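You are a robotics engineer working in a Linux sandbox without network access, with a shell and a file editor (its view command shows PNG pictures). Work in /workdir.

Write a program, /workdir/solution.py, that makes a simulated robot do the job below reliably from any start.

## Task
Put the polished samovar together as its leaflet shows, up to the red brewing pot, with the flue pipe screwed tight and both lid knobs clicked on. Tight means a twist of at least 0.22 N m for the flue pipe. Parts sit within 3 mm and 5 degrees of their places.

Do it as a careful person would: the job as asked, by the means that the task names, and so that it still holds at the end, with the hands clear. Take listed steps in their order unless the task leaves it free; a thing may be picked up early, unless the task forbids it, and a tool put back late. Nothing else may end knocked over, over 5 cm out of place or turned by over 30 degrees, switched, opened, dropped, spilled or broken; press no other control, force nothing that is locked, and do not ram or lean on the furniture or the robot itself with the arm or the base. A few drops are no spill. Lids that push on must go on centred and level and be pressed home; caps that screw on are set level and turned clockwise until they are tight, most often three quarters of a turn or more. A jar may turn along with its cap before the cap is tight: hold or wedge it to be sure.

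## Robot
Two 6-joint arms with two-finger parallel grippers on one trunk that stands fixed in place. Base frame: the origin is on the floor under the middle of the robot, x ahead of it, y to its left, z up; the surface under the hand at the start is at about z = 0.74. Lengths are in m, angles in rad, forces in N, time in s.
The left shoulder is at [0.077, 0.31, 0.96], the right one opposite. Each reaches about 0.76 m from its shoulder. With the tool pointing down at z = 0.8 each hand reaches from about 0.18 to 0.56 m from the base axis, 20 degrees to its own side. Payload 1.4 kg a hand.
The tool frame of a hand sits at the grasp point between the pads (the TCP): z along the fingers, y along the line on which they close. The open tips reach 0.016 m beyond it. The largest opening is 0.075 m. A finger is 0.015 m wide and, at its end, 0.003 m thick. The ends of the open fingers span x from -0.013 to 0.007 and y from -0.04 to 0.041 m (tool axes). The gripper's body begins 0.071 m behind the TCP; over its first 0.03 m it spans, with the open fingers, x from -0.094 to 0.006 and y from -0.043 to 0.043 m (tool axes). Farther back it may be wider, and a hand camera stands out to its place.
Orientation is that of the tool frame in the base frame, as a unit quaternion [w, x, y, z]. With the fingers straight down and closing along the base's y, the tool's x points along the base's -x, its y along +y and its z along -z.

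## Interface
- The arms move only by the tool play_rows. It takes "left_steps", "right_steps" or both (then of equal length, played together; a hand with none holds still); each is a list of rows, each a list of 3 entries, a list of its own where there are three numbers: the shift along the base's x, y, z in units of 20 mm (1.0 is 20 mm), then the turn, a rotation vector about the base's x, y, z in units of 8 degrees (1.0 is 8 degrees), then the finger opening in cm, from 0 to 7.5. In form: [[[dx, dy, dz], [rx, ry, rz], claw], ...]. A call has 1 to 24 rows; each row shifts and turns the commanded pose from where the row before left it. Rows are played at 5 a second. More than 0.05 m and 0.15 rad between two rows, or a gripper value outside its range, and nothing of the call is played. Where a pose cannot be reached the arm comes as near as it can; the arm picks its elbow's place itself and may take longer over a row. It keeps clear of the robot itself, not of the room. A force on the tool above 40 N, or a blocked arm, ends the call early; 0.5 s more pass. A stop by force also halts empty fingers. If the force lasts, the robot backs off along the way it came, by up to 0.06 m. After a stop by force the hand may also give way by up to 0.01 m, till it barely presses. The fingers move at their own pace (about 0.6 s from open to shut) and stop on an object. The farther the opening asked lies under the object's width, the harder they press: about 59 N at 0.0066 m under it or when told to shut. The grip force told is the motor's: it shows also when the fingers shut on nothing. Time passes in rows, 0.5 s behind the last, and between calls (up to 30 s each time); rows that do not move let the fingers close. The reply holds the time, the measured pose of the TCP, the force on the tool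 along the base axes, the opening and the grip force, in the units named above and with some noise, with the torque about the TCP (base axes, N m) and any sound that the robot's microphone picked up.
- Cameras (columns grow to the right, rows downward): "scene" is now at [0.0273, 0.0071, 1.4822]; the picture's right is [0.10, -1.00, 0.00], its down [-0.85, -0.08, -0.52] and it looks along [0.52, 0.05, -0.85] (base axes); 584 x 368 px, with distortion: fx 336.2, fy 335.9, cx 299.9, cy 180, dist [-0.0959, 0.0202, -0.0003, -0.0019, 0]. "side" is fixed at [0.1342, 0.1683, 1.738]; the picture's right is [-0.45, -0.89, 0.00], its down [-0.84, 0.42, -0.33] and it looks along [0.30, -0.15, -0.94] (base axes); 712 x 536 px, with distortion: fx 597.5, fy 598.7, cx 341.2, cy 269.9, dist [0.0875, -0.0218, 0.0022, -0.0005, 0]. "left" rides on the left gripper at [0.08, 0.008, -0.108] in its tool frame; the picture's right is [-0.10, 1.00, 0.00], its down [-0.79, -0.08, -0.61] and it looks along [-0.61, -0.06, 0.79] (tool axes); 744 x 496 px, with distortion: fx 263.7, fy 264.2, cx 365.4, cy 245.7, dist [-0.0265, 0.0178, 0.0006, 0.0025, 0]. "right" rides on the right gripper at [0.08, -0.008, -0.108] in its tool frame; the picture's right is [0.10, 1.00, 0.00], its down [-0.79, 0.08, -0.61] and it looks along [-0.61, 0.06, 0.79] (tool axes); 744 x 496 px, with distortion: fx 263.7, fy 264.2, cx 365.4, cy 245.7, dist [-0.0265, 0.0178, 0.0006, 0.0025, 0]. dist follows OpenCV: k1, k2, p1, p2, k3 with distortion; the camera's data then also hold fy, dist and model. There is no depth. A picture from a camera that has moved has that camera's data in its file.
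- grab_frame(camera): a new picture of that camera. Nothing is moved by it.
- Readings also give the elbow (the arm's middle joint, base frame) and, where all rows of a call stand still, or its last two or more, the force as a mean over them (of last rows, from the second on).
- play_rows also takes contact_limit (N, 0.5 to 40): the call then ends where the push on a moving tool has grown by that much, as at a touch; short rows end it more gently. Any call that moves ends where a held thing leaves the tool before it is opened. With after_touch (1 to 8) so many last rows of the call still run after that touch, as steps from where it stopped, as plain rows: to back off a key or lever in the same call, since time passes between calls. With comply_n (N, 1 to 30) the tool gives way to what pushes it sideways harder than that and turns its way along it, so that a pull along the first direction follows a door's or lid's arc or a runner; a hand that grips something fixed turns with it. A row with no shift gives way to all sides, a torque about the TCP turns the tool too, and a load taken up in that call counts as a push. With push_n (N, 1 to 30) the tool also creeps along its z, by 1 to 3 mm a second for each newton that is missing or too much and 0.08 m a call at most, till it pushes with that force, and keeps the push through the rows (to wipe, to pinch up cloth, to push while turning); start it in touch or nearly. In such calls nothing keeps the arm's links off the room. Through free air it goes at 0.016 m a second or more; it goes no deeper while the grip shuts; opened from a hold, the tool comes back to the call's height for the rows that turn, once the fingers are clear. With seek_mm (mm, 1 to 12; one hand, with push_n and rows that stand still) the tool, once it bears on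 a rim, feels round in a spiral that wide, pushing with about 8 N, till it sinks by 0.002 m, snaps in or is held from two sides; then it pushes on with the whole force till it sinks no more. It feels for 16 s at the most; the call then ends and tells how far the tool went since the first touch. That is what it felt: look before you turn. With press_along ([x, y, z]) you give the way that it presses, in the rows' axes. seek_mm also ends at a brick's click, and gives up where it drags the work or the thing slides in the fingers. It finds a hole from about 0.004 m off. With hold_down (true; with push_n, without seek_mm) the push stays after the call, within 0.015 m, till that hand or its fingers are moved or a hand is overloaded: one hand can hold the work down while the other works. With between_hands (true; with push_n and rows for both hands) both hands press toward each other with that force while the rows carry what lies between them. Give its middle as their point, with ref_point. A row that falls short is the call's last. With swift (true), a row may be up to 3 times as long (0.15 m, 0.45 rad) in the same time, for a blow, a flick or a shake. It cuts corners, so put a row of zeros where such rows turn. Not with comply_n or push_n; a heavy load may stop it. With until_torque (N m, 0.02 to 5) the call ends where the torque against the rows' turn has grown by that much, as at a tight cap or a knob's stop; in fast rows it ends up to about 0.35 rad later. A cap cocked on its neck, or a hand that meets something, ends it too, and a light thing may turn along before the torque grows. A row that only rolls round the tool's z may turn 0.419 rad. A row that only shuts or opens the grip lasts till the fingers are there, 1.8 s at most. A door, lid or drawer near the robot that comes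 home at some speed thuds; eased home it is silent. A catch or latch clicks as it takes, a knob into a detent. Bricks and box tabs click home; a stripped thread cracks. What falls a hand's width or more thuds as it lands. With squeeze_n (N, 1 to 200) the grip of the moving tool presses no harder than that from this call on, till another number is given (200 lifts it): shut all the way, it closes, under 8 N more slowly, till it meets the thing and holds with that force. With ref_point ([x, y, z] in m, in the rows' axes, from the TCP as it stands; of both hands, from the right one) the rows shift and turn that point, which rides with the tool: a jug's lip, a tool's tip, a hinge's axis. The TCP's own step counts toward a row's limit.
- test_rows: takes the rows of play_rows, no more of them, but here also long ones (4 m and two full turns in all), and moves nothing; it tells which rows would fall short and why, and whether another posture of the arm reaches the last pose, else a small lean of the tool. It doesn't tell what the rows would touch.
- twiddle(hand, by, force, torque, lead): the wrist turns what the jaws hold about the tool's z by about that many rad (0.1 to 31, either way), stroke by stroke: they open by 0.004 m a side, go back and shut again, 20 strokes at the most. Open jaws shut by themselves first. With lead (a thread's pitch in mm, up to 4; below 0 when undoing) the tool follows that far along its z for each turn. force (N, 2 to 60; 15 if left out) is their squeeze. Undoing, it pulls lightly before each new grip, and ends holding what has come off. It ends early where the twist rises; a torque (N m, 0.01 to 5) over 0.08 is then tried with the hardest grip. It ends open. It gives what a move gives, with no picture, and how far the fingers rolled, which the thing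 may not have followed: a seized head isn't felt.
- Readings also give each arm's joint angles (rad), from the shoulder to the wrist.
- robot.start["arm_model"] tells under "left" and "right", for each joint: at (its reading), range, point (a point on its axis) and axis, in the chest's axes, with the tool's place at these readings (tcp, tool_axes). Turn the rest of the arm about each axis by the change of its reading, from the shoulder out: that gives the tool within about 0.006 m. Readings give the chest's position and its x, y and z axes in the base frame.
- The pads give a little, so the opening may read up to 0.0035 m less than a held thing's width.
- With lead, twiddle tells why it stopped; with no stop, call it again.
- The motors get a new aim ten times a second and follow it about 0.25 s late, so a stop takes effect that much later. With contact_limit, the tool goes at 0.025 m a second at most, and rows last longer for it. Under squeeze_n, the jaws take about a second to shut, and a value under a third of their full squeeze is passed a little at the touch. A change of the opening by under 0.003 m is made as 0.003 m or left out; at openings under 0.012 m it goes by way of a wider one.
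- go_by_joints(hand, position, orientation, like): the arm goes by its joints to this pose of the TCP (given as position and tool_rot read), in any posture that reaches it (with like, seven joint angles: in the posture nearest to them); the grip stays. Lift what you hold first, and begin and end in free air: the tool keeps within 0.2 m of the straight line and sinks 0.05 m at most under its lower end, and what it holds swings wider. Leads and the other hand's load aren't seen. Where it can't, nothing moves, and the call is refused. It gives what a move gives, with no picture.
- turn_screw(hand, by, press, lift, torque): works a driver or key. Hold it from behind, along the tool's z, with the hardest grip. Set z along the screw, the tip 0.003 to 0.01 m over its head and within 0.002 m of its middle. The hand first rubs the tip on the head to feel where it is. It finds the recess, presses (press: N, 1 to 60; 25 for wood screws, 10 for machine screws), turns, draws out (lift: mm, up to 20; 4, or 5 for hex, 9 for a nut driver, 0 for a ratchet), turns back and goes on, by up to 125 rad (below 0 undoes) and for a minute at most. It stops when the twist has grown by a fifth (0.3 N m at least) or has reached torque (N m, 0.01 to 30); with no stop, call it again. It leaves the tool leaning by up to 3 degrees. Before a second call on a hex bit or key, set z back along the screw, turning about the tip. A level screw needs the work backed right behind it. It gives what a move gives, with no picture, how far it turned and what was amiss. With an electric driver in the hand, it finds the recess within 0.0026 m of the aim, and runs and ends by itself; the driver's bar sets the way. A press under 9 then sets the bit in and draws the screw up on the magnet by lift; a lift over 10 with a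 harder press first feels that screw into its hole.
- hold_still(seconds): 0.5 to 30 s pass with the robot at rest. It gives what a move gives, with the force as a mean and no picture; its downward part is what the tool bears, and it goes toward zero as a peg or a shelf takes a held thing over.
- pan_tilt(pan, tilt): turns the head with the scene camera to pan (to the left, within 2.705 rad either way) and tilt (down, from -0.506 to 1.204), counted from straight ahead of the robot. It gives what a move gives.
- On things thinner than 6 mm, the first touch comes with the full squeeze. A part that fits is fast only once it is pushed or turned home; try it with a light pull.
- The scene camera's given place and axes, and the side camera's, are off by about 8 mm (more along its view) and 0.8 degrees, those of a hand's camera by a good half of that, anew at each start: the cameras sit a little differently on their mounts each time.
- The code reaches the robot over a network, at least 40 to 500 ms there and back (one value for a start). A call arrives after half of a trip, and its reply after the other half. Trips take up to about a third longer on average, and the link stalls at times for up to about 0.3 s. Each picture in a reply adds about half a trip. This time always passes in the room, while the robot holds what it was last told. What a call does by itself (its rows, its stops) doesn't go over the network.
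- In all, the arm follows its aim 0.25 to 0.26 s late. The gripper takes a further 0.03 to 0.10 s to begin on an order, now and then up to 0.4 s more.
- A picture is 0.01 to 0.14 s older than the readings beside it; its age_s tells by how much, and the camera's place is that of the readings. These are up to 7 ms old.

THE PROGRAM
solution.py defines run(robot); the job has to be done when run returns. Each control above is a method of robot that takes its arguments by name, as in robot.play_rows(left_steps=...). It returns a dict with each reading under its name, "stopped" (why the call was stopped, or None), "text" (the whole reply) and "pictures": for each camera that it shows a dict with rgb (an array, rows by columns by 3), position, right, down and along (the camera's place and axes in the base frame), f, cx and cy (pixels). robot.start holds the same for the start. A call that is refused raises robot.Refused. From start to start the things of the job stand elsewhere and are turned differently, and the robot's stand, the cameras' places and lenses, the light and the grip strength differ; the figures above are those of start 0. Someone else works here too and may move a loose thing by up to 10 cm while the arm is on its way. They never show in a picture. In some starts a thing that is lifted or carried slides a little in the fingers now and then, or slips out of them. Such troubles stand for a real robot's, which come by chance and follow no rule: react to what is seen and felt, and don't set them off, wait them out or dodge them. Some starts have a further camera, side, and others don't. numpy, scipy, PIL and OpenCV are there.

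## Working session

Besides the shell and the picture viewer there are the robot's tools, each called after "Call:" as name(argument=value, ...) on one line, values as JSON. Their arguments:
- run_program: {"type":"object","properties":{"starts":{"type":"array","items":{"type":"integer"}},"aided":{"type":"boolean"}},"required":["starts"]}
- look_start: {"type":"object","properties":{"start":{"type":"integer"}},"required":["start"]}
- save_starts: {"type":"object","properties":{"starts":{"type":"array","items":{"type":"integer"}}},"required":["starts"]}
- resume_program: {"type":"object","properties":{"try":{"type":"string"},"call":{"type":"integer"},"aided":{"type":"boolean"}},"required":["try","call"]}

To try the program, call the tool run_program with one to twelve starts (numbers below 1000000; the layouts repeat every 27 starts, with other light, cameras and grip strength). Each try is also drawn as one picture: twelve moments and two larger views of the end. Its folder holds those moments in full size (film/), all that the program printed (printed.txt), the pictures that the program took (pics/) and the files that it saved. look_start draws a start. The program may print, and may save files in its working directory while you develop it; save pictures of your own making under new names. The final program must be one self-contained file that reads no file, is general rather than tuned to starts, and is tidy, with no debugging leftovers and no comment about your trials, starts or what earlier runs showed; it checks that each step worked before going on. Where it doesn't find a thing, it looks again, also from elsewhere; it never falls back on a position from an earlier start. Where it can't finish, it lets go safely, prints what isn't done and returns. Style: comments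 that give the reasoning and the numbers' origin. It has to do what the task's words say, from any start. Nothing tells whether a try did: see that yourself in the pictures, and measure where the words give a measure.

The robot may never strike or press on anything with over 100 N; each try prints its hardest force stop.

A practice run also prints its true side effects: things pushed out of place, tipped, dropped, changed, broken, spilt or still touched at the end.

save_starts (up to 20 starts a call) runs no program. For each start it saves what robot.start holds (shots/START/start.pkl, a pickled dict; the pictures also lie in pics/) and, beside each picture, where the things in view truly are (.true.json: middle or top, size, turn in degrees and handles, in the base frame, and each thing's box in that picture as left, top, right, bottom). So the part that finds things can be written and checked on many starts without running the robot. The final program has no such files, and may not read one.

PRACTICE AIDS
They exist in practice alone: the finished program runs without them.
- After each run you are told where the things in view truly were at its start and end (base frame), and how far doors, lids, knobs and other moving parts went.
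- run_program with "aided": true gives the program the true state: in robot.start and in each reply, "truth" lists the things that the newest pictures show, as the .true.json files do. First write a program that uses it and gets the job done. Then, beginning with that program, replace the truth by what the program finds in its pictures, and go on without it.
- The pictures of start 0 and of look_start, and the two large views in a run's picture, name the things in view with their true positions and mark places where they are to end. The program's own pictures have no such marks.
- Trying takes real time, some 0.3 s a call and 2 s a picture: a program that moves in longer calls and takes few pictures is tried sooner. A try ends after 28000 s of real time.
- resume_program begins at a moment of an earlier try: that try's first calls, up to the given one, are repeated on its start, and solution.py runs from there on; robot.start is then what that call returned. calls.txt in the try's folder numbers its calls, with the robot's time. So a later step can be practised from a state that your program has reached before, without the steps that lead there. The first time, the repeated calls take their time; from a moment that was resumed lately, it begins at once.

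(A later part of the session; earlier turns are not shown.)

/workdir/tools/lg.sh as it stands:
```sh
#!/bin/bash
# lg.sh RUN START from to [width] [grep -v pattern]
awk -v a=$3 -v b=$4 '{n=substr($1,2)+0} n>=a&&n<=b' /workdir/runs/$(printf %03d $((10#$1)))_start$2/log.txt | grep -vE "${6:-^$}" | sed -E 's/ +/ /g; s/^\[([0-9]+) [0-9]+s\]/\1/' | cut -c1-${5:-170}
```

Call:
run_program(starts=[105,106,107,108,109,110,111,112,113,114,115,116], aided=true)

```text
start 105: the program ran to its end; ended at 1180 s after 821 calls; force stops 0; side effects: none; picture: runs/034_start105/film.png
truly, at the start (base frame, m): samovar foot middle [0.476, 0.137, 0.776], turned 166.0 degrees; vent ring middle [0.225, 0.222, 0.752], turned 150.0 degrees; samovar urn middle [0.456, 0.342, 0.796], turned -97.0 degrees; tap key middle [0.442, -0.271, 0.767], turned -178.0 degrees; samovar handle middle [0.511, -0.165, 0.757], turned -93.0 degrees; samovar handle middle [0.509, -0.225, 0.757], turned -93.0 degrees; samovar lid middle [0.393, -0.067, 0.753], turned -87.0 degrees; samovar crown middle [0.24, 0.074, 0.754], turned -60.0 degrees; red brewing pot middle [0.25, -0.17, 0.769], turned 100.0 degrees; brewing pot lid middle [0.386, -0.234, 0.754], turned -174.0 degrees; flue pipe middle [0.308, 0.373, 0.757], turned -94.0 degrees; lid knob middle [0.34, -0.159, 0.749], turned -80.0 degrees; lid knob middle [0.369, 0.152, 0.749], turned -93.0 degrees; polishing holder middle [0.511, -0.164, 0.753], turned -93.0 degrees; samovar leaflet middle [0.675, 0.131, 0.873], turned -92.0 degrees
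truly, at the end (base frame, m): samovar foot middle [0.358, 0.052, 0.776], turned 139.0 degrees; samovar urn middle [0.343, 0.028, 0.843], turned -31.0 degrees; tap key middle [0.313, -0.021, 0.841], turned 149.0 degrees; samovar handle middle [0.426, 0.011, 0.877], turned -31.0 degrees; samovar handle middle [0.288, 0.095, 0.877], turned -31.0 degrees; samovar lid middle [0.358, 0.053, 0.906], turned -30.0 degrees; samovar crown middle [0.358, 0.053, 0.933], turned -29.0 degrees; red brewing pot middle [0.358, 0.053, 0.97], turned -31.0 degrees; brewing pot lid middle [0.359, 0.054, 1.006], turned 170.0 degrees; flue pipe middle [0.358, 0.052, 0.866], turned 153.0 degrees; lid knob middle [0.396, 0.03, 0.916], turned -70.0 degrees; lid knob middle [0.32, 0.075, 0.916], turned -80.0 degrees; large gear middle [0.265, 0.705, 0.764], turned -90.0 degrees; gear cover middle [0.375, 0.67, 0.754], turned -90.0 degrees; paddle beater middle [0.505, 0.6, 0.809], turned -90.0 degrees; paddle beater middle [0.505, 0.68, 0.809], turned -90.0 degrees
CHECK foot:0.0mm,-10d,t0 cpu 78 []

start 106: the program ran to its end; ended at 1244 s after 825 calls; force stops 0; side effects: none; picture: runs/034_start106/film.png
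truly, at the start (base frame, m): samovar foot middle [0.492, 0.136, 0.776], turned -89.0 degrees; vent ring middle [0.337, 0.347, 0.752], turned 113.0 degrees; samovar urn middle [0.509, 0.339, 0.796], turned 12.0 degrees; tap key middle [0.658, 0.281, 0.767], turned 127.0 degrees; samovar handle middle [0.619, -0.08, 0.757], turned -101.0 degrees; samovar handle middle [0.607, -0.139, 0.757], turned -101.0 degrees; samovar lid middle [0.454, -0.003, 0.753], turned -91.0 degrees; samovar crown middle [0.337, 0.053, 0.754], turned -76.0 degrees; red brewing pot middle [0.394, -0.16, 0.769], turned -107.0 degrees; brewing pot lid middle [0.638, 0.169, 0.754], turned 134.0 degrees; flue pipe middle [0.297, 0.252, 0.757], turned -11.0 degrees; lid knob middle [0.388, 0.189, 0.749], turned 63.0 degrees; lid knob middle [0.316, 0.165, 0.749], turned 98.0 degrees
truly, at the end (base frame, m): samovar foot middle [0.345, 0.025, 0.776], turned -103.0 degrees; vent ring middle [0.345, 0.024, 0.782], turned -78.0 degrees; samovar urn middle [0.325, 0.003, 0.843], turned -42.0 degrees; tap key middle [0.287, -0.04, 0.841], turned -42.0 degrees; samovar handle middle [0.406, -0.028, 0.877], turned -42.0 degrees; samovar handle middle [0.283, 0.078, 0.877], turned -42.0 degrees; samovar lid middle [0.345, 0.025, 0.906], turned -41.0 degrees; samovar crown middle [0.345, 0.025, 0.933], turned -117.0 degrees; red brewing pot middle [0.345, 0.025, 0.97], turned -42.0 degrees; brewing pot lid middle [0.346, 0.024, 1.006], turned 107.0 degrees; flue pipe middle [0.345, 0.025, 0.866], turned -159.0 degrees; lid knob middle [0.379, -0.004, 0.916], turned 35.0 degrees; lid knob middle [0.312, 0.054, 0.916], turned 71.0 degrees; large gear middle [0.365, 0.755, 0.764], turned -90.0 degrees
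OK 2.2 cpu 81 []

start 107: the program ran to its end; ended at 1518 s after 904 calls; force stops 0; side effects: none; picture: runs/034_start107/film.png
truly, at the start (base frame, m): samovar foot middle [0.452, -0.064, 0.776], turned 95.0 degrees; vent ring middle [0.307, 0.092, 0.752], turned -17.0 degrees; samovar urn middle [0.519, 0.235, 0.796], turned 164.0 degrees; tap key middle [0.626, 0.088, 0.767], turned -87.0 degrees; samovar handle middle [0.574, -0.3, 0.757], turned -79.0 degrees; samovar handle middle [0.586, -0.359, 0.757], turned -79.0 degrees; samovar lid middle [0.442, -0.226, 0.753], turned -87.0 degrees; samovar crown middle [0.408, 0.066, 0.754], turned -149.0 degrees; red brewing pot middle [0.3, -0.227, 0.769], turned 175.0 degrees; brewing pot lid middle [0.31, 0.019, 0.754], turned 2.0 degrees; flue pipe middle [0.575, 0.006, 0.757], turned 99.0 degrees; lid knob middle [0.606, -0.117, 0.749], turned 148.0 degrees; lid knob middle [0.261, 0.154, 0.749], turned -114.0 degrees; polishing holder middle [0.574, -0.299, 0.753], turned -79.0 degrees; paddle beater middle [0.555, 0.45, 0.809], turned -90.0 degrees
truly, at the end (base frame, m): samovar foot middle [0.319, 0.016, 0.776], turned 136.0 degrees; vent ring middle [0.319, 0.017, 0.782], turned -14.0 degrees; samovar urn middle [0.299, -0.004, 0.843], turned -42.0 degrees; tap key middle [0.261, -0.047, 0.841], turned 139.0 degrees; samovar handle middle [0.38, -0.035, 0.877], turned -42.0 degrees; samovar handle middle [0.258, 0.072, 0.877], turned -42.0 degrees; samovar lid middle [0.319, 0.016, 0.906], turned -42.0 degrees; samovar crown middle [0.319, 0.017, 0.933], turned -142.0 degrees; red brewing pot middle [0.319, 0.018, 0.97], turned -43.0 degrees; brewing pot lid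 middle [0.32, 0.018, 1.006], turned 19.0 degrees; flue pipe middle [0.319, 0.016, 0.866], turned 96.0 degrees; lid knob middle [0.352, -0.013, 0.916], turned -118.0 degrees; lid knob middle [0.286, 0.045, 0.916], turned -66.0 degrees; large gear middle [0.315, 0.555, 0.764], turned -90.0 degrees; gear cover middle [0.425, 0.52, 0.754], turned -90.0 degrees
CHECK handle:3.3mm,0d,t15 cpu 90 ['604:stopped in row 7 (right hand): the held thin', '742:stopped in row 1 (right hand): the held thin']

start 108: the program ran to its end; ended at 1277 s after 769 calls; force stops 0; side effects: none; picture: runs/034_start108/film.png
truly, at the start (base frame, m): samovar foot middle [0.468, 0.079, 0.776], turned -87.0 degrees; vent ring middle [0.314, 0.321, 0.752], turned -174.0 degrees; samovar urn middle [0.468, 0.327, 0.796], turned 89.0 degrees; tap key middle [0.534, -0.236, 0.767], turned -174.0 degrees; samovar handle middle [0.614, -0.128, 0.757], turned -82.0 degrees; samovar handle middle [0.622, -0.187, 0.757], turned -82.0 degrees; samovar lid middle [0.477, -0.068, 0.753], turned -88.0 degrees; samovar crown middle [0.341, 0.108, 0.754], turned 119.0 degrees; red brewing pot middle [0.349, -0.198, 0.769], turned -78.0 degrees; brewing pot lid middle [0.443, -0.225, 0.754], turned -106.0 degrees; flue pipe middle [0.618, 0.058, 0.757], turned -62.0 degrees; lid knob middle [0.603, 0.169, 0.749], turned 15.0 degrees; lid knob middle [0.476, 0.206, 0.749], turned -122.0 degrees; polishing holder middle [0.614, -0.127, 0.753], turned -82.0 degrees
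truly, at the end (base frame, m): samovar foot middle [0.35, 0.031, 0.776], turned -102.0 degrees; vent ring middle [0.349, 0.031, 0.782], turned -66.0 degrees; samovar urn middle [0.331, 0.008, 0.843], turned -40.0 degrees; tap key middle [0.294, -0.035, 0.841], turned 140.0 degrees; samovar handle middle [0.411, -0.022, 0.877], turned -40.0 degrees; samovar handle middle [0.288, 0.082, 0.877], turned -40.0 degrees; samovar lid middle [0.35, 0.031, 0.906], turned -39.0 degrees; samovar crown middle [0.35, 0.031, 0.933], turned 94.0 degrees; red brewing pot middle [0.35, 0.031, 0.97], turned -40.0 degrees; brewing pot lid middle [0.35, 0.032, 1.006], turned -53.0 degrees; flue pipe middle [0.35, 0.031, 0.866], turned -85.0 degrees; lid knob middle [0.384, 0.003, 0.916], turned -10.0 degrees; lid knob middle [0.316, 0.059, 0.916], turned -147.0 degrees; large gear middle [0.365, 0.705, 0.764], turned -90.0 degrees; gear cover middle [0.475, 0.67, 0.754], turned -90.0 degrees
OK 1.4 cpu 81 ['25:the flue pipe is not where it was seen']

start 109: the program ran to its end; ended at 1195 s after 805 calls; force stops 0; side effects: none; picture: runs/034_start109/film.png
truly, at the start (base frame, m): samovar foot middle [0.461, 0.005, 0.776], turned -21.0 degrees; vent ring middle [0.341, 0.15, 0.752], turned 63.0 degrees; samovar urn middle [0.334, 0.301, 0.796], turned -93.0 degrees; tap key middle [0.357, -0.394, 0.767], turned 20.0 degrees; samovar handle middle [0.533, -0.199, 0.757], turned -92.0 degrees; samovar handle middle [0.531, -0.259, 0.757], turned -92.0 degrees; samovar lid middle [0.365, -0.159, 0.753], turned -92.0 degrees; samovar crown middle [0.231, -0.134, 0.754], turned -60.0 degrees; red brewing pot middle [0.285, -0.331, 0.769], turned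 -87.0 degrees; brewing pot lid middle [0.446, -0.343, 0.754], turned 114.0 degrees; flue pipe middle [0.283, 0.024, 0.757], turned -166.0 degrees; lid knob middle [0.464, 0.161, 0.749], turned 129.0 degrees; lid knob middle [0.444, -0.285, 0.749], turned -92.0 degrees; polishing holder middle [0.533, -0.199, 0.753], turned -92.0 degrees
truly, at the end (base frame, m): samovar foot middle [0.334, 0.027, 0.776], turned -41.0 degrees; vent ring middle [0.334, 0.026, 0.782], turned 82.0 degrees; samovar urn middle [0.315, 0.005, 0.843], turned -41.0 degrees; tap key middle [0.277, -0.038, 0.841], turned 140.0 degrees; samovar handle middle [0.395, -0.025, 0.877], turned -41.0 degrees; samovar handle middle [0.273, 0.08, 0.877], turned -41.0 degrees; samovar lid middle [0.334, 0.027, 0.906], turned -42.0 degrees; samovar crown middle [0.334, 0.026, 0.933], turned 50.0 degrees; red brewing pot middle [0.335, 0.027, 0.97], turned -27.0 degrees; brewing pot lid middle [0.334, 0.027, 1.006], turned 178.0 degrees; flue pipe middle [0.334, 0.027, 0.866], turned -46.0 degrees; lid knob middle [0.301, 0.057, 0.916], turned 104.0 degrees; lid knob middle [0.367, -0.002, 0.916], turned -87.0 degrees; large gear middle [0.265, 0.605, 0.764], turned -90.0 degrees; gear cover middle [0.375, 0.57, 0.754], turned -90.0 degrees; paddle beater middle [0.505, 0.58, 0.809], turned -90.0 degrees
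CHECK pot:1.0mm,14d,t0 cpu 82 ['67:the lid has been moved']

start 110: the program ran to its end; ended at 1200 s after 780 calls; force stops 0; side effects: none; picture: runs/034_start110/film.png
truly, at the start (base frame, m): samovar foot middle [0.458, 0.075, 0.776], turned -159.0 degrees; vent ring middle [0.616, 0.136, 0.752], turned 127.0 degrees; samovar urn middle [0.415, 0.338, 0.796], turned -75.0 degrees; tap key middle [0.666, 0.05, 0.767], turned 163.0 degrees; samovar handle middle [0.628, -0.144, 0.757], turned -97.0 degrees; samovar handle middle [0.62, -0.203, 0.757], turned -97.0 degrees; samovar lid middle [0.494, -0.148, 0.753], turned -92.0 degrees; samovar crown middle [0.311, -0.011, 0.754], turned -118.0 degrees; red brewing pot middle [0.344, -0.146, 0.769], turned -59.0 degrees; brewing pot lid middle [0.41, -0.255, 0.754], turned 90.0 degrees; flue pipe middle [0.626, 0.308, 0.757], turned -10.0 degrees; lid knob middle [0.606, 0.035, 0.749], turned -149.0 degrees; lid knob middle [0.336, 0.179, 0.749], turned -113.0 degrees; polishing holder middle [0.628, -0.143, 0.753], turned -97.0 degrees
truly, at the end (base frame, m): samovar foot middle [0.346, 0.029, 0.776], turned -161.0 degrees; vent ring middle [0.345, 0.029, 0.782], turned 100.0 degrees; samovar urn middle [0.326, 0.008, 0.843], turned -42.0 degrees; tap key middle [0.287, -0.034, 0.841], turned 137.0 degrees; samovar handle middle [0.406, -0.024, 0.877], turned -42.0 degrees; samovar handle middle [0.286, 0.084, 0.877], turned -42.0 degrees; samovar lid middle [0.345, 0.029, 0.906], turned -42.0 degrees; samovar crown middle [0.345, 0.029, 0.933], turned -71.0 degrees; red brewing pot middle [0.345, 0.029, 0.97], turned -43.0 degrees; brewing pot lid middle [0.346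, 0.029, 1.006], turned 168.0 degrees; flue pipe middle [0.346, 0.029, 0.866], turned -134.0 degrees; lid knob middle [0.377, 0.0, 0.916], turned -161.0 degrees; lid knob middle [0.312, 0.059, 0.916], turned -142.0 degrees; large gear middle [0.365, 0.705, 0.764], turned -90.0 degrees
OK 1.8 cpu 77 []

start 111: the program ran to its end; ended at 1518 s after 833 calls; force stops 0; side effects: none; picture: runs/034_start111/film.png
truly, at the start (base frame, m): samovar foot middle [0.481, 0.178, 0.776], turned 138.0 degrees; vent ring middle [0.337, 0.138, 0.752], turned 67.0 degrees; samovar urn middle [0.371, 0.367, 0.796], turned -13.0 degrees; tap key middle [0.385, 0.067, 0.767], turned -4.0 degrees; samovar handle middle [0.684, 0.186, 0.757], turned -40.0 degrees; samovar handle middle [0.729, 0.147, 0.757], turned -40.0 degrees; samovar lid middle [0.599, 0.082, 0.753], turned -50.0 degrees; samovar crown middle [0.447, 0.023, 0.754], turned -45.0 degrees; red brewing pot middle [0.566, -0.116, 0.769], turned -24.0 degrees; brewing pot lid middle [0.685, 0.007, 0.754], turned 112.0 degrees; flue pipe middle [0.221, 0.24, 0.757], turned -71.0 degrees; lid knob middle [0.542, 0.322, 0.749], turned -94.0 degrees; lid knob middle [0.527, 0.429, 0.749], turned 122.0 degrees; polishing holder middle [0.683, 0.186, 0.753], turned -40.0 degrees
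truly, at the end (base frame, m): samovar foot middle [0.368, 0.113, 0.776], turned 119.0 degrees; vent ring middle [0.367, 0.114, 0.782], turned 66.0 degrees; samovar urn middle [0.342, 0.128, 0.843], turned -121.0 degrees; tap key middle [0.294, 0.158, 0.841], turned 59.0 degrees; samovar handle middle [0.326, 0.044, 0.877], turned -121.0 degrees; samovar handle middle [0.407, 0.183, 0.877], turned -121.0 degrees; samovar lid middle [0.367, 0.114, 0.906], turned -122.0 degrees; samovar crown middle [0.368, 0.113, 0.933], turned 45.0 degrees; red brewing pot middle [0.369, 0.114, 0.97], turned -122.0 degrees; brewing pot lid middle [0.368, 0.113, 1.006], turned 142.0 degrees; flue pipe middle [0.368, 0.113, 0.866], turned -167.0 degrees; lid knob middle [0.391, 0.152, 0.916], turned -51.0 degrees; lid knob middle [0.344, 0.077, 0.916], turned 0.0 degrees; paddle beater middle [0.216, 0.64, 0.809], turned -45.0 degrees; paddle beater middle [0.159, 0.697, 0.809], turned -45.0 degrees; beater holder middle [0.187, 0.668, 0.792], turned -45.0 degrees
CHECK handle:2.8mm,0d,t15 cpu 78 []

start 112: the program ran to its end; ended at 1181 s after 838 calls; force stops 0; side effects: none; picture: runs/034_start112/film.png
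truly, at the start (base frame, m): samovar foot middle [0.453, -0.009, 0.776], turned -92.0 degrees; vent ring middle [0.312, -0.005, 0.752], turned 21.0 degrees; samovar urn middle [0.45, 0.284, 0.796], turned -156.0 degrees; tap key middle [0.555, 0.013, 0.767], turned -128.0 degrees; samovar handle middle [0.565, -0.223, 0.757], turned -93.0 degrees; samovar handle middle [0.562, -0.283, 0.757], turned -93.0 degrees; samovar lid middle [0.427, -0.156, 0.753], turned -80.0 degrees; samovar crown middle [0.295, -0.094, 0.754], turned 77.0 degrees; red brewing pot middle [0.268, -0.258, 0.769], turned 138.0 degrees; brewing pot lid middle [0.477, -0.323, 0.754], turned -145.0 degrees; flue pipe middle [0.442, 0.105, 0.757], turned 3.0 degrees; lid knob middle [0.281, 0.181, 0.749], turned -43.0 degrees; lid knob middle [0.606, -0.053, 0.749], turned -31.0 degrees; polishing holder middle [0.565, -0.222, 0.753], turned -93.0 degrees
truly, at the end (base frame, m): samovar foot middle [0.341, 0.02, 0.776], turned -100.0 degrees; vent ring middle [0.342, 0.02, 0.782], turned 23.0 degrees; samovar urn middle [0.323, -0.001, 0.843], turned -41.0 degrees; tap key middle [0.286, -0.044, 0.841], turned -43.0 degrees; samovar handle middle [0.402, -0.033, 0.877], turned -41.0 degrees; samovar handle middle [0.282, 0.075, 0.877], turned -41.0 degrees; samovar lid middle [0.342, 0.021, 0.906], turned -41.0 degrees; samovar crown middle [0.341, 0.021, 0.933], turned 94.0 degrees; red brewing pot middle [0.341, 0.021, 0.97], turned -42.0 degrees; brewing pot lid middle [0.342, 0.021, 1.006], turned -99.0 degrees; flue pipe middle [0.341, 0.02, 0.866], turned -102.0 degrees; lid knob middle [0.308, 0.05, 0.916], turned 5.0 degrees; lid knob middle [0.375, -0.008, 0.916], turned 47.0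 degrees; large gear middle [0.315, 0.605, 0.764], turned -90.0 degrees; gear cover middle [0.425, 0.57, 0.754], turned -90.0 degrees
CHECK handle:2.8mm,0d,t15 cpu 79 ['12:the brewing pot lid is not where it was seen', '749:the brewing pot does not sit right']

start 113: the program ran to its end; ended at 1107 s after 739 calls; force stops 0; side effects: none; picture: runs/034_start113/film.png
truly, at the start (base frame, m): samovar foot middle [0.52, 0.092, 0.776], turned 119.0 degrees; vent ring middle [0.32, 0.18, 0.752], turned -90.0 degrees; samovar urn middle [0.51, 0.322, 0.796], turned -173.0 degrees; tap key middle [0.296, -0.103, 0.767], turned 49.0 degrees; samovar handle middle [0.575, -0.14, 0.757], turned -73.0 degrees; samovar handle middle [0.593, -0.197, 0.757], turned -73.0 degrees; samovar lid middle [0.401, -0.135, 0.753], turned -85.0 degrees; samovar crown middle [0.288, 0.008, 0.754], turned 120.0 degrees; red brewing pot middle [0.318, -0.274, 0.769], turned -156.0 degrees; brewing pot lid middle [0.498, -0.288, 0.754], turned 102.0 degrees; flue pipe middle [0.355, 0.113, 0.757], turned 168.0 degrees; lid knob middle [0.258, 0.223, 0.749], turned -98.0 degrees; lid knob middle [0.462, -0.034, 0.749], turned 49.0 degrees; polishing holder middle [0.575, -0.139, 0.753], turned -73.0 degrees
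truly, at the end (base frame, m): samovar foot middle [0.338, 0.015, 0.776], turned 80.0 degrees; vent ring middle [0.338, 0.015, 0.782], turned -41.0 degrees; samovar urn middle [0.32, -0.008, 0.843], turned -40.0 degrees; tap key middle [0.282, -0.051, 0.841], turned -41.0 degrees; samovar handle middle [0.399, -0.038, 0.877], turned -40.0 degrees; samovar handle middle [0.277, 0.067, 0.877], turned -40.0 degrees; samovar lid middle [0.338, 0.015, 0.906], turned -40.0 degrees; samovar crown middle [0.339, 0.014, 0.933], turned 154.0 degrees; red brewing pot middle [0.338, 0.015, 0.97], turned -40.0 degrees; brewing pot lid middle [0.337, 0.015, 1.006], turned 151.0 degrees; flue pipe middle [0.338, 0.015, 0.866], turned -101.0 degrees; lid knob middle [0.372, -0.013, 0.916], turned -63.0 degrees; lid knob middle [0.305, 0.044, 0.916], turned 53.0 degrees; large gear middle [0.315, 0.655, 0.764], turned -90.0 degrees; gear cover middle [0.425, 0.62, 0.754], turned -90.0 degrees
OK 1.4 cpu 73 []

start 114: the program ran to its end; ended at 1098 s after 827 calls; force stops 0; side effects: none; picture: runs/034_start114/film.png
truly, at the start (base frame, m): samovar foot middle [0.448, 0.219, 0.776], turned 81.0 degrees; vent ring middle [0.587, 0.187, 0.752], turned -126.0 degrees; samovar urn middle [0.439, 0.539, 0.796], turned -174.0 degrees; tap key middle [0.563, -0.18, 0.767], turned -175.0 degrees; samovar handle middle [0.59, -0.017, 0.757], turned -91.0 degrees; samovar handle middle [0.589, -0.077, 0.757], turned -91.0 degrees; samovar lid middle [0.467, 0.064, 0.753], turned -92.0 degrees; samovar crown middle [0.346, -0.002, 0.754], turned 85.0 degrees; red brewing pot middle [0.442, -0.123, 0.769], turned -120.0 degrees; brewing pot lid middle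 [0.694, -0.109, 0.754], turned -134.0 degrees; flue pipe middle [0.611, 0.367, 0.757], turned -140.0 degrees; lid knob middle [0.374, 0.099, 0.749], turned -141.0 degrees; lid knob middle [0.437, 0.325, 0.749], turned 109.0 degrees; polishing holder middle [0.59, -0.016, 0.753], turned -91.0 degrees
truly, at the end (base frame, m): samovar foot middle [0.347, 0.028, 0.776], turned 13.0 degrees; vent ring middle [0.347, 0.028, 0.782], turned -155.0 degrees; samovar urn middle [0.327, 0.007, 0.843], turned -44.0 degrees; tap key middle [0.287, -0.034, 0.841], turned 135.0 degrees; samovar handle middle [0.406, -0.028, 0.877], turned -44.0 degrees; samovar handle middle [0.289, 0.085, 0.877], turned -44.0 degrees; samovar lid middle [0.347, 0.027, 0.906], turned -45.0 degrees; samovar crown middle [0.347, 0.027, 0.933], turned 24.0 degrees; red brewing pot middle [0.347, 0.028, 0.97], turned -44.0 degrees; brewing pot lid middle [0.347, 0.028, 1.006], turned -103.0 degrees; flue pipe middle [0.347, 0.028, 0.866], turned 152.0 degrees; lid knob middle [0.316, 0.058, 0.916], turned -171.0 degrees; lid knob middle [0.379, -0.004, 0.916], turned 64.0 degrees; large gear middle [0.365, 0.805, 0.764], turned -90.0 degrees
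OK 1.5 cpu 79 []

start 115: the program ran to its end; ended at 1275 s after 822 calls; force stops 0; side effects: none; picture: runs/034_start115/film.png
truly, at the start (base frame, m): samovar foot middle [0.498, 0.124, 0.776], turned 86.0 degrees; vent ring middle [0.583, 0.382, 0.752], turned 4.0 degrees; samovar urn middle [0.424, 0.389, 0.796], turned -9.0 degrees; tap key middle [0.296, 0.202, 0.767], turned 127.0 degrees; samovar handle middle [0.579, -0.059, 0.757], turned -92.0 degrees; samovar handle middle [0.577, -0.119, 0.757], turned -92.0 degrees; samovar lid middle [0.44, -0.015, 0.753], turned -90.0 degrees; samovar crown middle [0.321, 0.029, 0.754], turned -126.0 degrees; red brewing pot middle [0.394, -0.137, 0.769], turned 0.0 degrees; brewing pot lid middle [0.283, -0.228, 0.754], turned 140.0 degrees; flue pipe middle [0.61, 0.29, 0.757], turned 74.0 degrees; lid knob middle [0.359, 0.115, 0.749], turned 24.0 degrees; lid knob middle [0.323, -0.044, 0.749], turned -18.0 degrees; polishing holder middle [0.579, -0.059, 0.753], turned -92.0 degrees
truly, at the end (base frame, m): samovar foot middle [0.332, 0.068, 0.776], turned 24.0 degrees; vent ring middle [0.332, 0.068, 0.782], turned -121.0 degrees; samovar urn middle [0.315, 0.044, 0.843], turned -35.0 degrees; tap key middle [0.283, -0.003, 0.841], turned -35.0 degrees; samovar handle middle [0.398, 0.022, 0.877], turned -35.0 degrees; samovar handle middle [0.265, 0.114, 0.877], turned -34.0 degrees; samovar lid middle [0.331, 0.067, 0.906], turned -34.0 degrees; samovar crown middle [0.332, 0.068, 0.933], turned -116.0 degrees; red brewing pot middle [0.331, 0.068, 0.97], turned -35.0 degrees; brewing pot lid middle [0.331, 0.067, 1.006], turned 165.0 degrees; flue pipe middle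 [0.332, 0.068, 0.866], turned -155.0 degrees; lid knob middle [0.368, 0.043, 0.916], turned 35.0 degrees; lid knob middle [0.295, 0.092, 0.916], turned -21.0 degrees; large gear middle [0.315, 0.755, 0.764], turned -90.0 degrees; gear cover middle [0.425, 0.72, 0.754], turned -90.0 degrees
OK 1.6 cpu 80 ['121:the brewing pot has been moved', '165:the flue pipe has been moved']

start 116: the program ran to its end; ended at 1032 s after 643 calls; force stops 0; side effects: none; picture: runs/034_start116/film.png
truly, at the start (base frame, m): samovar foot middle [0.487, 0.033, 0.776], turned -98.0 degrees; vent ring middle [0.321, 0.168, 0.752], turned -15.0 degrees; samovar urn middle [0.513, 0.348, 0.796], turned 21.0 degrees; tap key middle [0.511, -0.319, 0.767], turned -130.0 degrees; samovar handle middle [0.591, -0.179, 0.757], turned -66.0 degrees; samovar handle middle [0.615, -0.234, 0.757], turned -66.0 degrees; samovar lid middle [0.44, -0.115, 0.753], turned -90.0 degrees; samovar crown middle [0.302, -0.162, 0.754], turned -135.0 degrees; red brewing pot middle [0.297, -0.299, 0.769], turned 170.0 degrees; brewing pot lid middle [0.442, -0.279, 0.754], turned 53.0 degrees; flue pipe middle [0.321, 0.307, 0.757], turned -67.0 degrees; lid knob middle [0.556, 0.192, 0.749], turned -125.0 degrees; lid knob middle [0.466, 0.158, 0.749], turned -24.0 degrees; gear cover middle [0.425, 0.62, 0.754], turned -90.0 degrees; large gear middle [0.315, 0.655, 0.764], turned -90.0 degrees; paddle beater middle [0.555, 0.55, 0.809], turned -90.0 degrees
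truly, at the end (base frame, m): samovar foot middle [0.347, 0.025, 0.776], turned -103.0 degrees; vent ring middle [0.347, 0.025, 0.782], turned -27.0 degrees; samovar urn middle [0.328, 0.004, 0.843], turned -41.0 degrees; tap key middle [0.29, -0.04, 0.841], turned -41.0 degrees; samovar handle middle [0.407, -0.029, 0.877], turned -42.0 degrees; samovar handle middle [0.286, 0.078, 0.877], turned -41.0 degrees; samovar lid middle [0.347, 0.026, 0.906], turned -41.0 degrees; samovar crown middle [0.347, 0.025, 0.933], turned -116.0 degrees; red brewing pot middle [0.346, 0.026, 0.97], turned -42.0 degrees; brewing pot lid middle [0.347, 0.026, 1.006], turned 72.0 degrees; flue pipe middle [0.347, 0.025, 0.866], turned -15.0 degrees; lid knob middle [0.38, -0.003, 0.916], turned -151.0 degrees; lid knob middle [0.313, 0.054, 0.916], turned -50.0 degrees; large gear middle [0.315, 0.655, 0.764], turned -90.0 degrees; gear cover middle [0.425, 0.62, 0.754], turned -90.0 degrees
OK 1.4 cpu 67 ['42:the flue pipe is not where it was seen', '327:the right hand falls short']
```

```bash
cd /workdir; n=$(grep "STATE 11pot" runs/034_start109/log.txt | sed -E 's/^\[([0-9]+).*/\1/'); sh tools/lg.sh 34 109 $n 900 260 "way|END|VIEW" | tail -62; grep "END\|SITS handle\|SITS urn" runs/034_start107/log.txt | sed -E 's/ +/ /g' | uniq
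```

```text
729 look lr lid80 key66 urn66 lid77 | pipe q67 d0.1,0.0 [342.3 30.5 798.4] t0.1 true [334. 27.] [798. 934.] t0 y-46.0 | crown q72 d0.5,0.2 [341.9 30.5 919.5] t0.1 true [334. 27.] [919. 948.] t0 y50.0
729 SITS crown [ 0. 0.5 0.1 0.1 -0. -0.1]
729 SITS crown [ 0. 0.5 0.1 0.1 -0. -0.1]
729 === STATE 11pot cpu 73
730 look s urn63 lid74 hold75 foot81 pot40 key68 hand69 hand81 cap77 knob82 | pot q69 d6.6,10.1 [ 290.3 -331.9 740. ] t0.2 true [ 280. -332.] [740. 798.] t0 y-76.0
730 MOVE pot left cost 2.4 tilt 52 w 72 from [ 295.6 -328.1] to [342.2 30.6 941.4]
733 look l pot24 cap70 | pot q50 d4.8,1.0 [ 291. -329.2 740.1] t0.1 true [ 280. -332.] [740. 798.] t0 y-76.0
734 glide l err [-1.1 0.7 0. ] z 818.7 [-0.5, 3.0, 0.1] L 
735 glide l err [-0.1 -0.6 0.7] z 819.3 [-1.4, 3.5, 0.0] L 
736 look l cap70 | pot q50 d0.2,0.0 [ 291. -329. 740.1] t0.1 true [ 280. -332.] [740. 798.] t0 y-76.0
737 glide l err [ 0.1 1.8 -3. ] z 769.6 [-2.4, 7.6, 1.3] L 
738 glide l err [ 0.2 -2.6 5.2] z 777.8 [-0.8, 5.3, 1.4] L 
739 glide l err [ 0.1 1.5 -3.3] z 769.4 [0.9, -0.3, 1.6] L 
740 glide l err [-0.7 2.3 -3.3] z 769.3 [-1.4, 2.5, -0.6] L 
741 glide l err [-0.2 1.3 -1.4] z 771.3 [-2.4, 7.3, 1.6] L 
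743 opening 62.0 width 71.1 48.5
744 glide l err [-0.9 0.9 -4.8] z 775.3 [-2.6, 3.1, -2.3] 
745 look l cap68 | pot q45 d0.6,1.4 [ 290.1 -327.8 775. ] t0.5 true [ 280. -331.] [774. 833.] t0 y-76.0
750 look lr lid73 pipe72 urn64 lid73 | crown q70 d0.0,0.0 [341.9 30.7 919.5] t0.2 true [334. 27.] [919. 948.] t0 y50.0 | pot q47 d0.2,0.2 [341.2 31. 974.4] t0.9 true [332. 28.] [ 973. 1033.] t1 y-27.0
751 glide l err [-0.9 3.2 -2.7] z 950.8 [0.2, -0.7, -0.1] L 
752 glide l err [-1.6 -0.4 1.5] z 955.0 [1.8, -2.0, -0.9] L 
753 glide l err [ 1.1 1.1 -2.1] z 951.4 [-1.8, 1.2, -1.3] L 
754 glide l err [ 0.7 -0.7 2.5] z 956.0 [0.5, 1.4, -3.2] L 
755 glide l err [ 0.2 -2.4 4.2] z 957.7 [1.8, -3.3, 1.0] L 
756 glide l err [ 0.8 -0.1 -2.1] z 951.4 [0.6, -1.1, 0.1] L 
758 look lr urn81 lid73 urn63 lid71 | crown q64 d0.0,0.0 [341.9 30.8 919.5] t0.2 true [334. 27.] [919. 948.] t0 y50.0 | pot q44 d0.0,0.0 [343.5 30.6 951.5] t0.4 true [335. 27.] [ 950. 1009.] t1 y-27.0
759 glide l err [ 0.2 -0.3 0.5] z 954.0 [2.0, -3.1, -0.6] L 
761 look lr lid72 pipe47 urn63 lid72 | crown q66 d0.0,0.0 [341.9 30.8 919.6] t0.2 true [334. 27.] [919. 948.] t0 y50.0 | pot q44 d0.0,0.0 [342.8 30.8 953.8] t0.1 true [334. 27.] [ 953. 1012.] t0 y-27.0
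762 glide l err [-0.4 1.1 -0.6] z 946.2 [0.0, 0.5, 0.0] 
763 glide l err [ 1.1 -1.1 1.3] z 941.4 [-0.2, 0.1, 0.3] 
764 bear 3 z 940.8 [-0.2, 0.5, 0.7]
766 opening 75.0 width 75.0 0.1
767 glide l err [ 0.5 -0.4 3.5] z 1028.9 [-0.8, 1.9, -3.3] 
769 look lr lid71 hold73 urn64 lid66 | crown q58 d0.4,0.0 [341.7 31. 919.5] t0.2 true [334. 26.] [919. 948.] t0 y50.0 | pot q49 d1.2,4.3 [342.9 30.6 941.7] t0.2 true [335. 27.] [941. 999.] t0 y-27.0
769 SITS pot [ 0.9 0.4 0.2 -0.2 0.2 -0.4]
769 SITS pot [ 0.9 0.4 0.2 -0.2 0.2 -0.4]
769 === STATE 12cap cpu 78
770 look s urn64 pot34 lid70 hold73 foot81 key68 crow60 hand71 hand81 cap77 knob82
770 MOVE cap right cost 0.8 tilt 34 w 15 from [ 456.8 -338.3] to [342.5 30.8 992.5]
773 look r hold72 cap67
774 glide r err [ 1.4 -1. -0.8] z 790.5 [0.2, -0.3, 1.4] L 
775 glide r err [-1.1 0.4 -2.1] z 789.3 [2.8, -0.2, -0.5] L 
776 glide r err [0.8 0.1 0.2] z 791.5 [-0.2, -0.8, -1.1] L 
777 look r hold74 | cap q63 d0.2,0.0 [ 458.2 -338.5 740.5] t0.1 true [ 446. -343.] [740. 769.] t0 y114.0
778 glide r err [-0.3 0.2 -0.2] z 772.7 [-0.6, 0.7, 1.6] L 
782 opening 5.0 width 13.5 48.0
783 glide r err [0.2 0.2 0.3] z 780.8 [0.1, -0.7, -3.1] 
784 look r hold73 | cap q73 d0.6,0.3 [ 458.1 -338.3 780.4] t0.2 true [ 446. -342.] [779. 809.] t0 y114.0
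788 look rl urn75 lid75 urn75 lid75 | pot q66 d0.3,14.1 [343.2 30.4 941.5] t0.0 true [335. 27.] [941. 999.] t0 y-27.0 | cap q65 d0.5,0.2 [ 341. 33.5 1020.5] t0.3 true [333. 30.] [1019. 1049.] t0 y164.0
789 glide r err [ 1.4 -0.4 1.4] z 1005.9 [-0.1, -0.2, 1.9] L 
790 glide r err [-0.4 -0.3 -0.2] z 1004.3 [1.5, 0.3, 1.2] L 
792 look rl urn6 lid64 crow38 hand11 hand20 knob22 knob19 urn40 lid75 foot78 | pot q67 d0.1,0.0 [343.2 30.4 941.5] t0.0 true [335. 27.] [941. 999.] t0 y-27.0 | cap q68 d0.1,0.1 [ 343.1 29.9 1003.8] t0.1 true [335. 26.] [1003. 1032.] t0 y178.0
793 glide r err [-0.3 -0.6 -0.6] z 996.2 [2.3, 0.3, -0.8] 
794 glide r err [-0.4 -0.1 2.2] z 993.2 [4.5, 4.6, 2.0] 
795 bear 3 z 992.7 [1.4, 2.9, 4.2]
798 opening 34.0 width 33.5 0.0
799 glide r err [0.2 0.1 1.3] z 1066.6 [-4.5, -3.6, -4.6] 
801 look rl urn10 lid62 crow40 hand1 hand28 knob13 knob13 urn42 lid75 foot78 | pot q66 d0.1,0.0 [343.3 30.4 941.5] t0.0 true [335. 27.] [941. 999.] t0 y-27.0 | cap q70 d0.4,0.2 [342.7 30.4 992.8] t0.0 true [334. 27.] [ 992. 1021.] t0 y178.0
801 SITS cap [-0.2 0.1 0.3 -0. -0. 0.1]
801 SITS cap [-0.2 0.1 0.3 -0. -0. 0.1]
805 VERDICT CHECK pot:1.0mm,14d,t0 ['67:the lid has been moved']
[278 513s] SITS urn [-1.2 0.4 0.2 -0. 0.1 -0.1]
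[491 867s] SITS handle [-0.1 0.4 -1. -0.6 -1. 0. ]
[520 915s] SITS handle [-0.4 0.2 -0.8 -0.3 -0.5 0.3]
[904 1517s] END ring [-0.7 0.7 0. ] yaw 0 tilt 0
[904 1517s] END urn [-1.5 0.5 0. ] yaw 0 tilt 0
[904 1517s] END pipe [0. 0. 0.] yaw 0 tilt 0
[904 1517s] END key [-0.9 0.4 0. ] yaw 1 tilt 0
[904 1517s] END handle [-1.5 2.9 0. ] yaw 0 tilt 15
[904 1517s] END handle [-1.8 0.8 0. ] yaw 0 tilt 15
[904 1517s] END lid [0. 0. 0.] yaw 0 tilt 0
[904 1517s] END knob [-0.1 0.5 0. ] yaw 0 tilt 0
[904 1517s] END knob [ 0.1 -0.5 0. ] yaw 0 tilt 0
[904 1517s] END crown [-0.7 0.7 0. ] yaw 0 tilt 0
[904 1517s] END pot [-1.3 1.5 0. ] yaw -1 tilt 0
[904 1517s] END cap [-0.6 2.2 0. ] yaw 0 tilt 0
[904 1517s] END foot [0. 0. 0.] yaw -2 tilt 0
```

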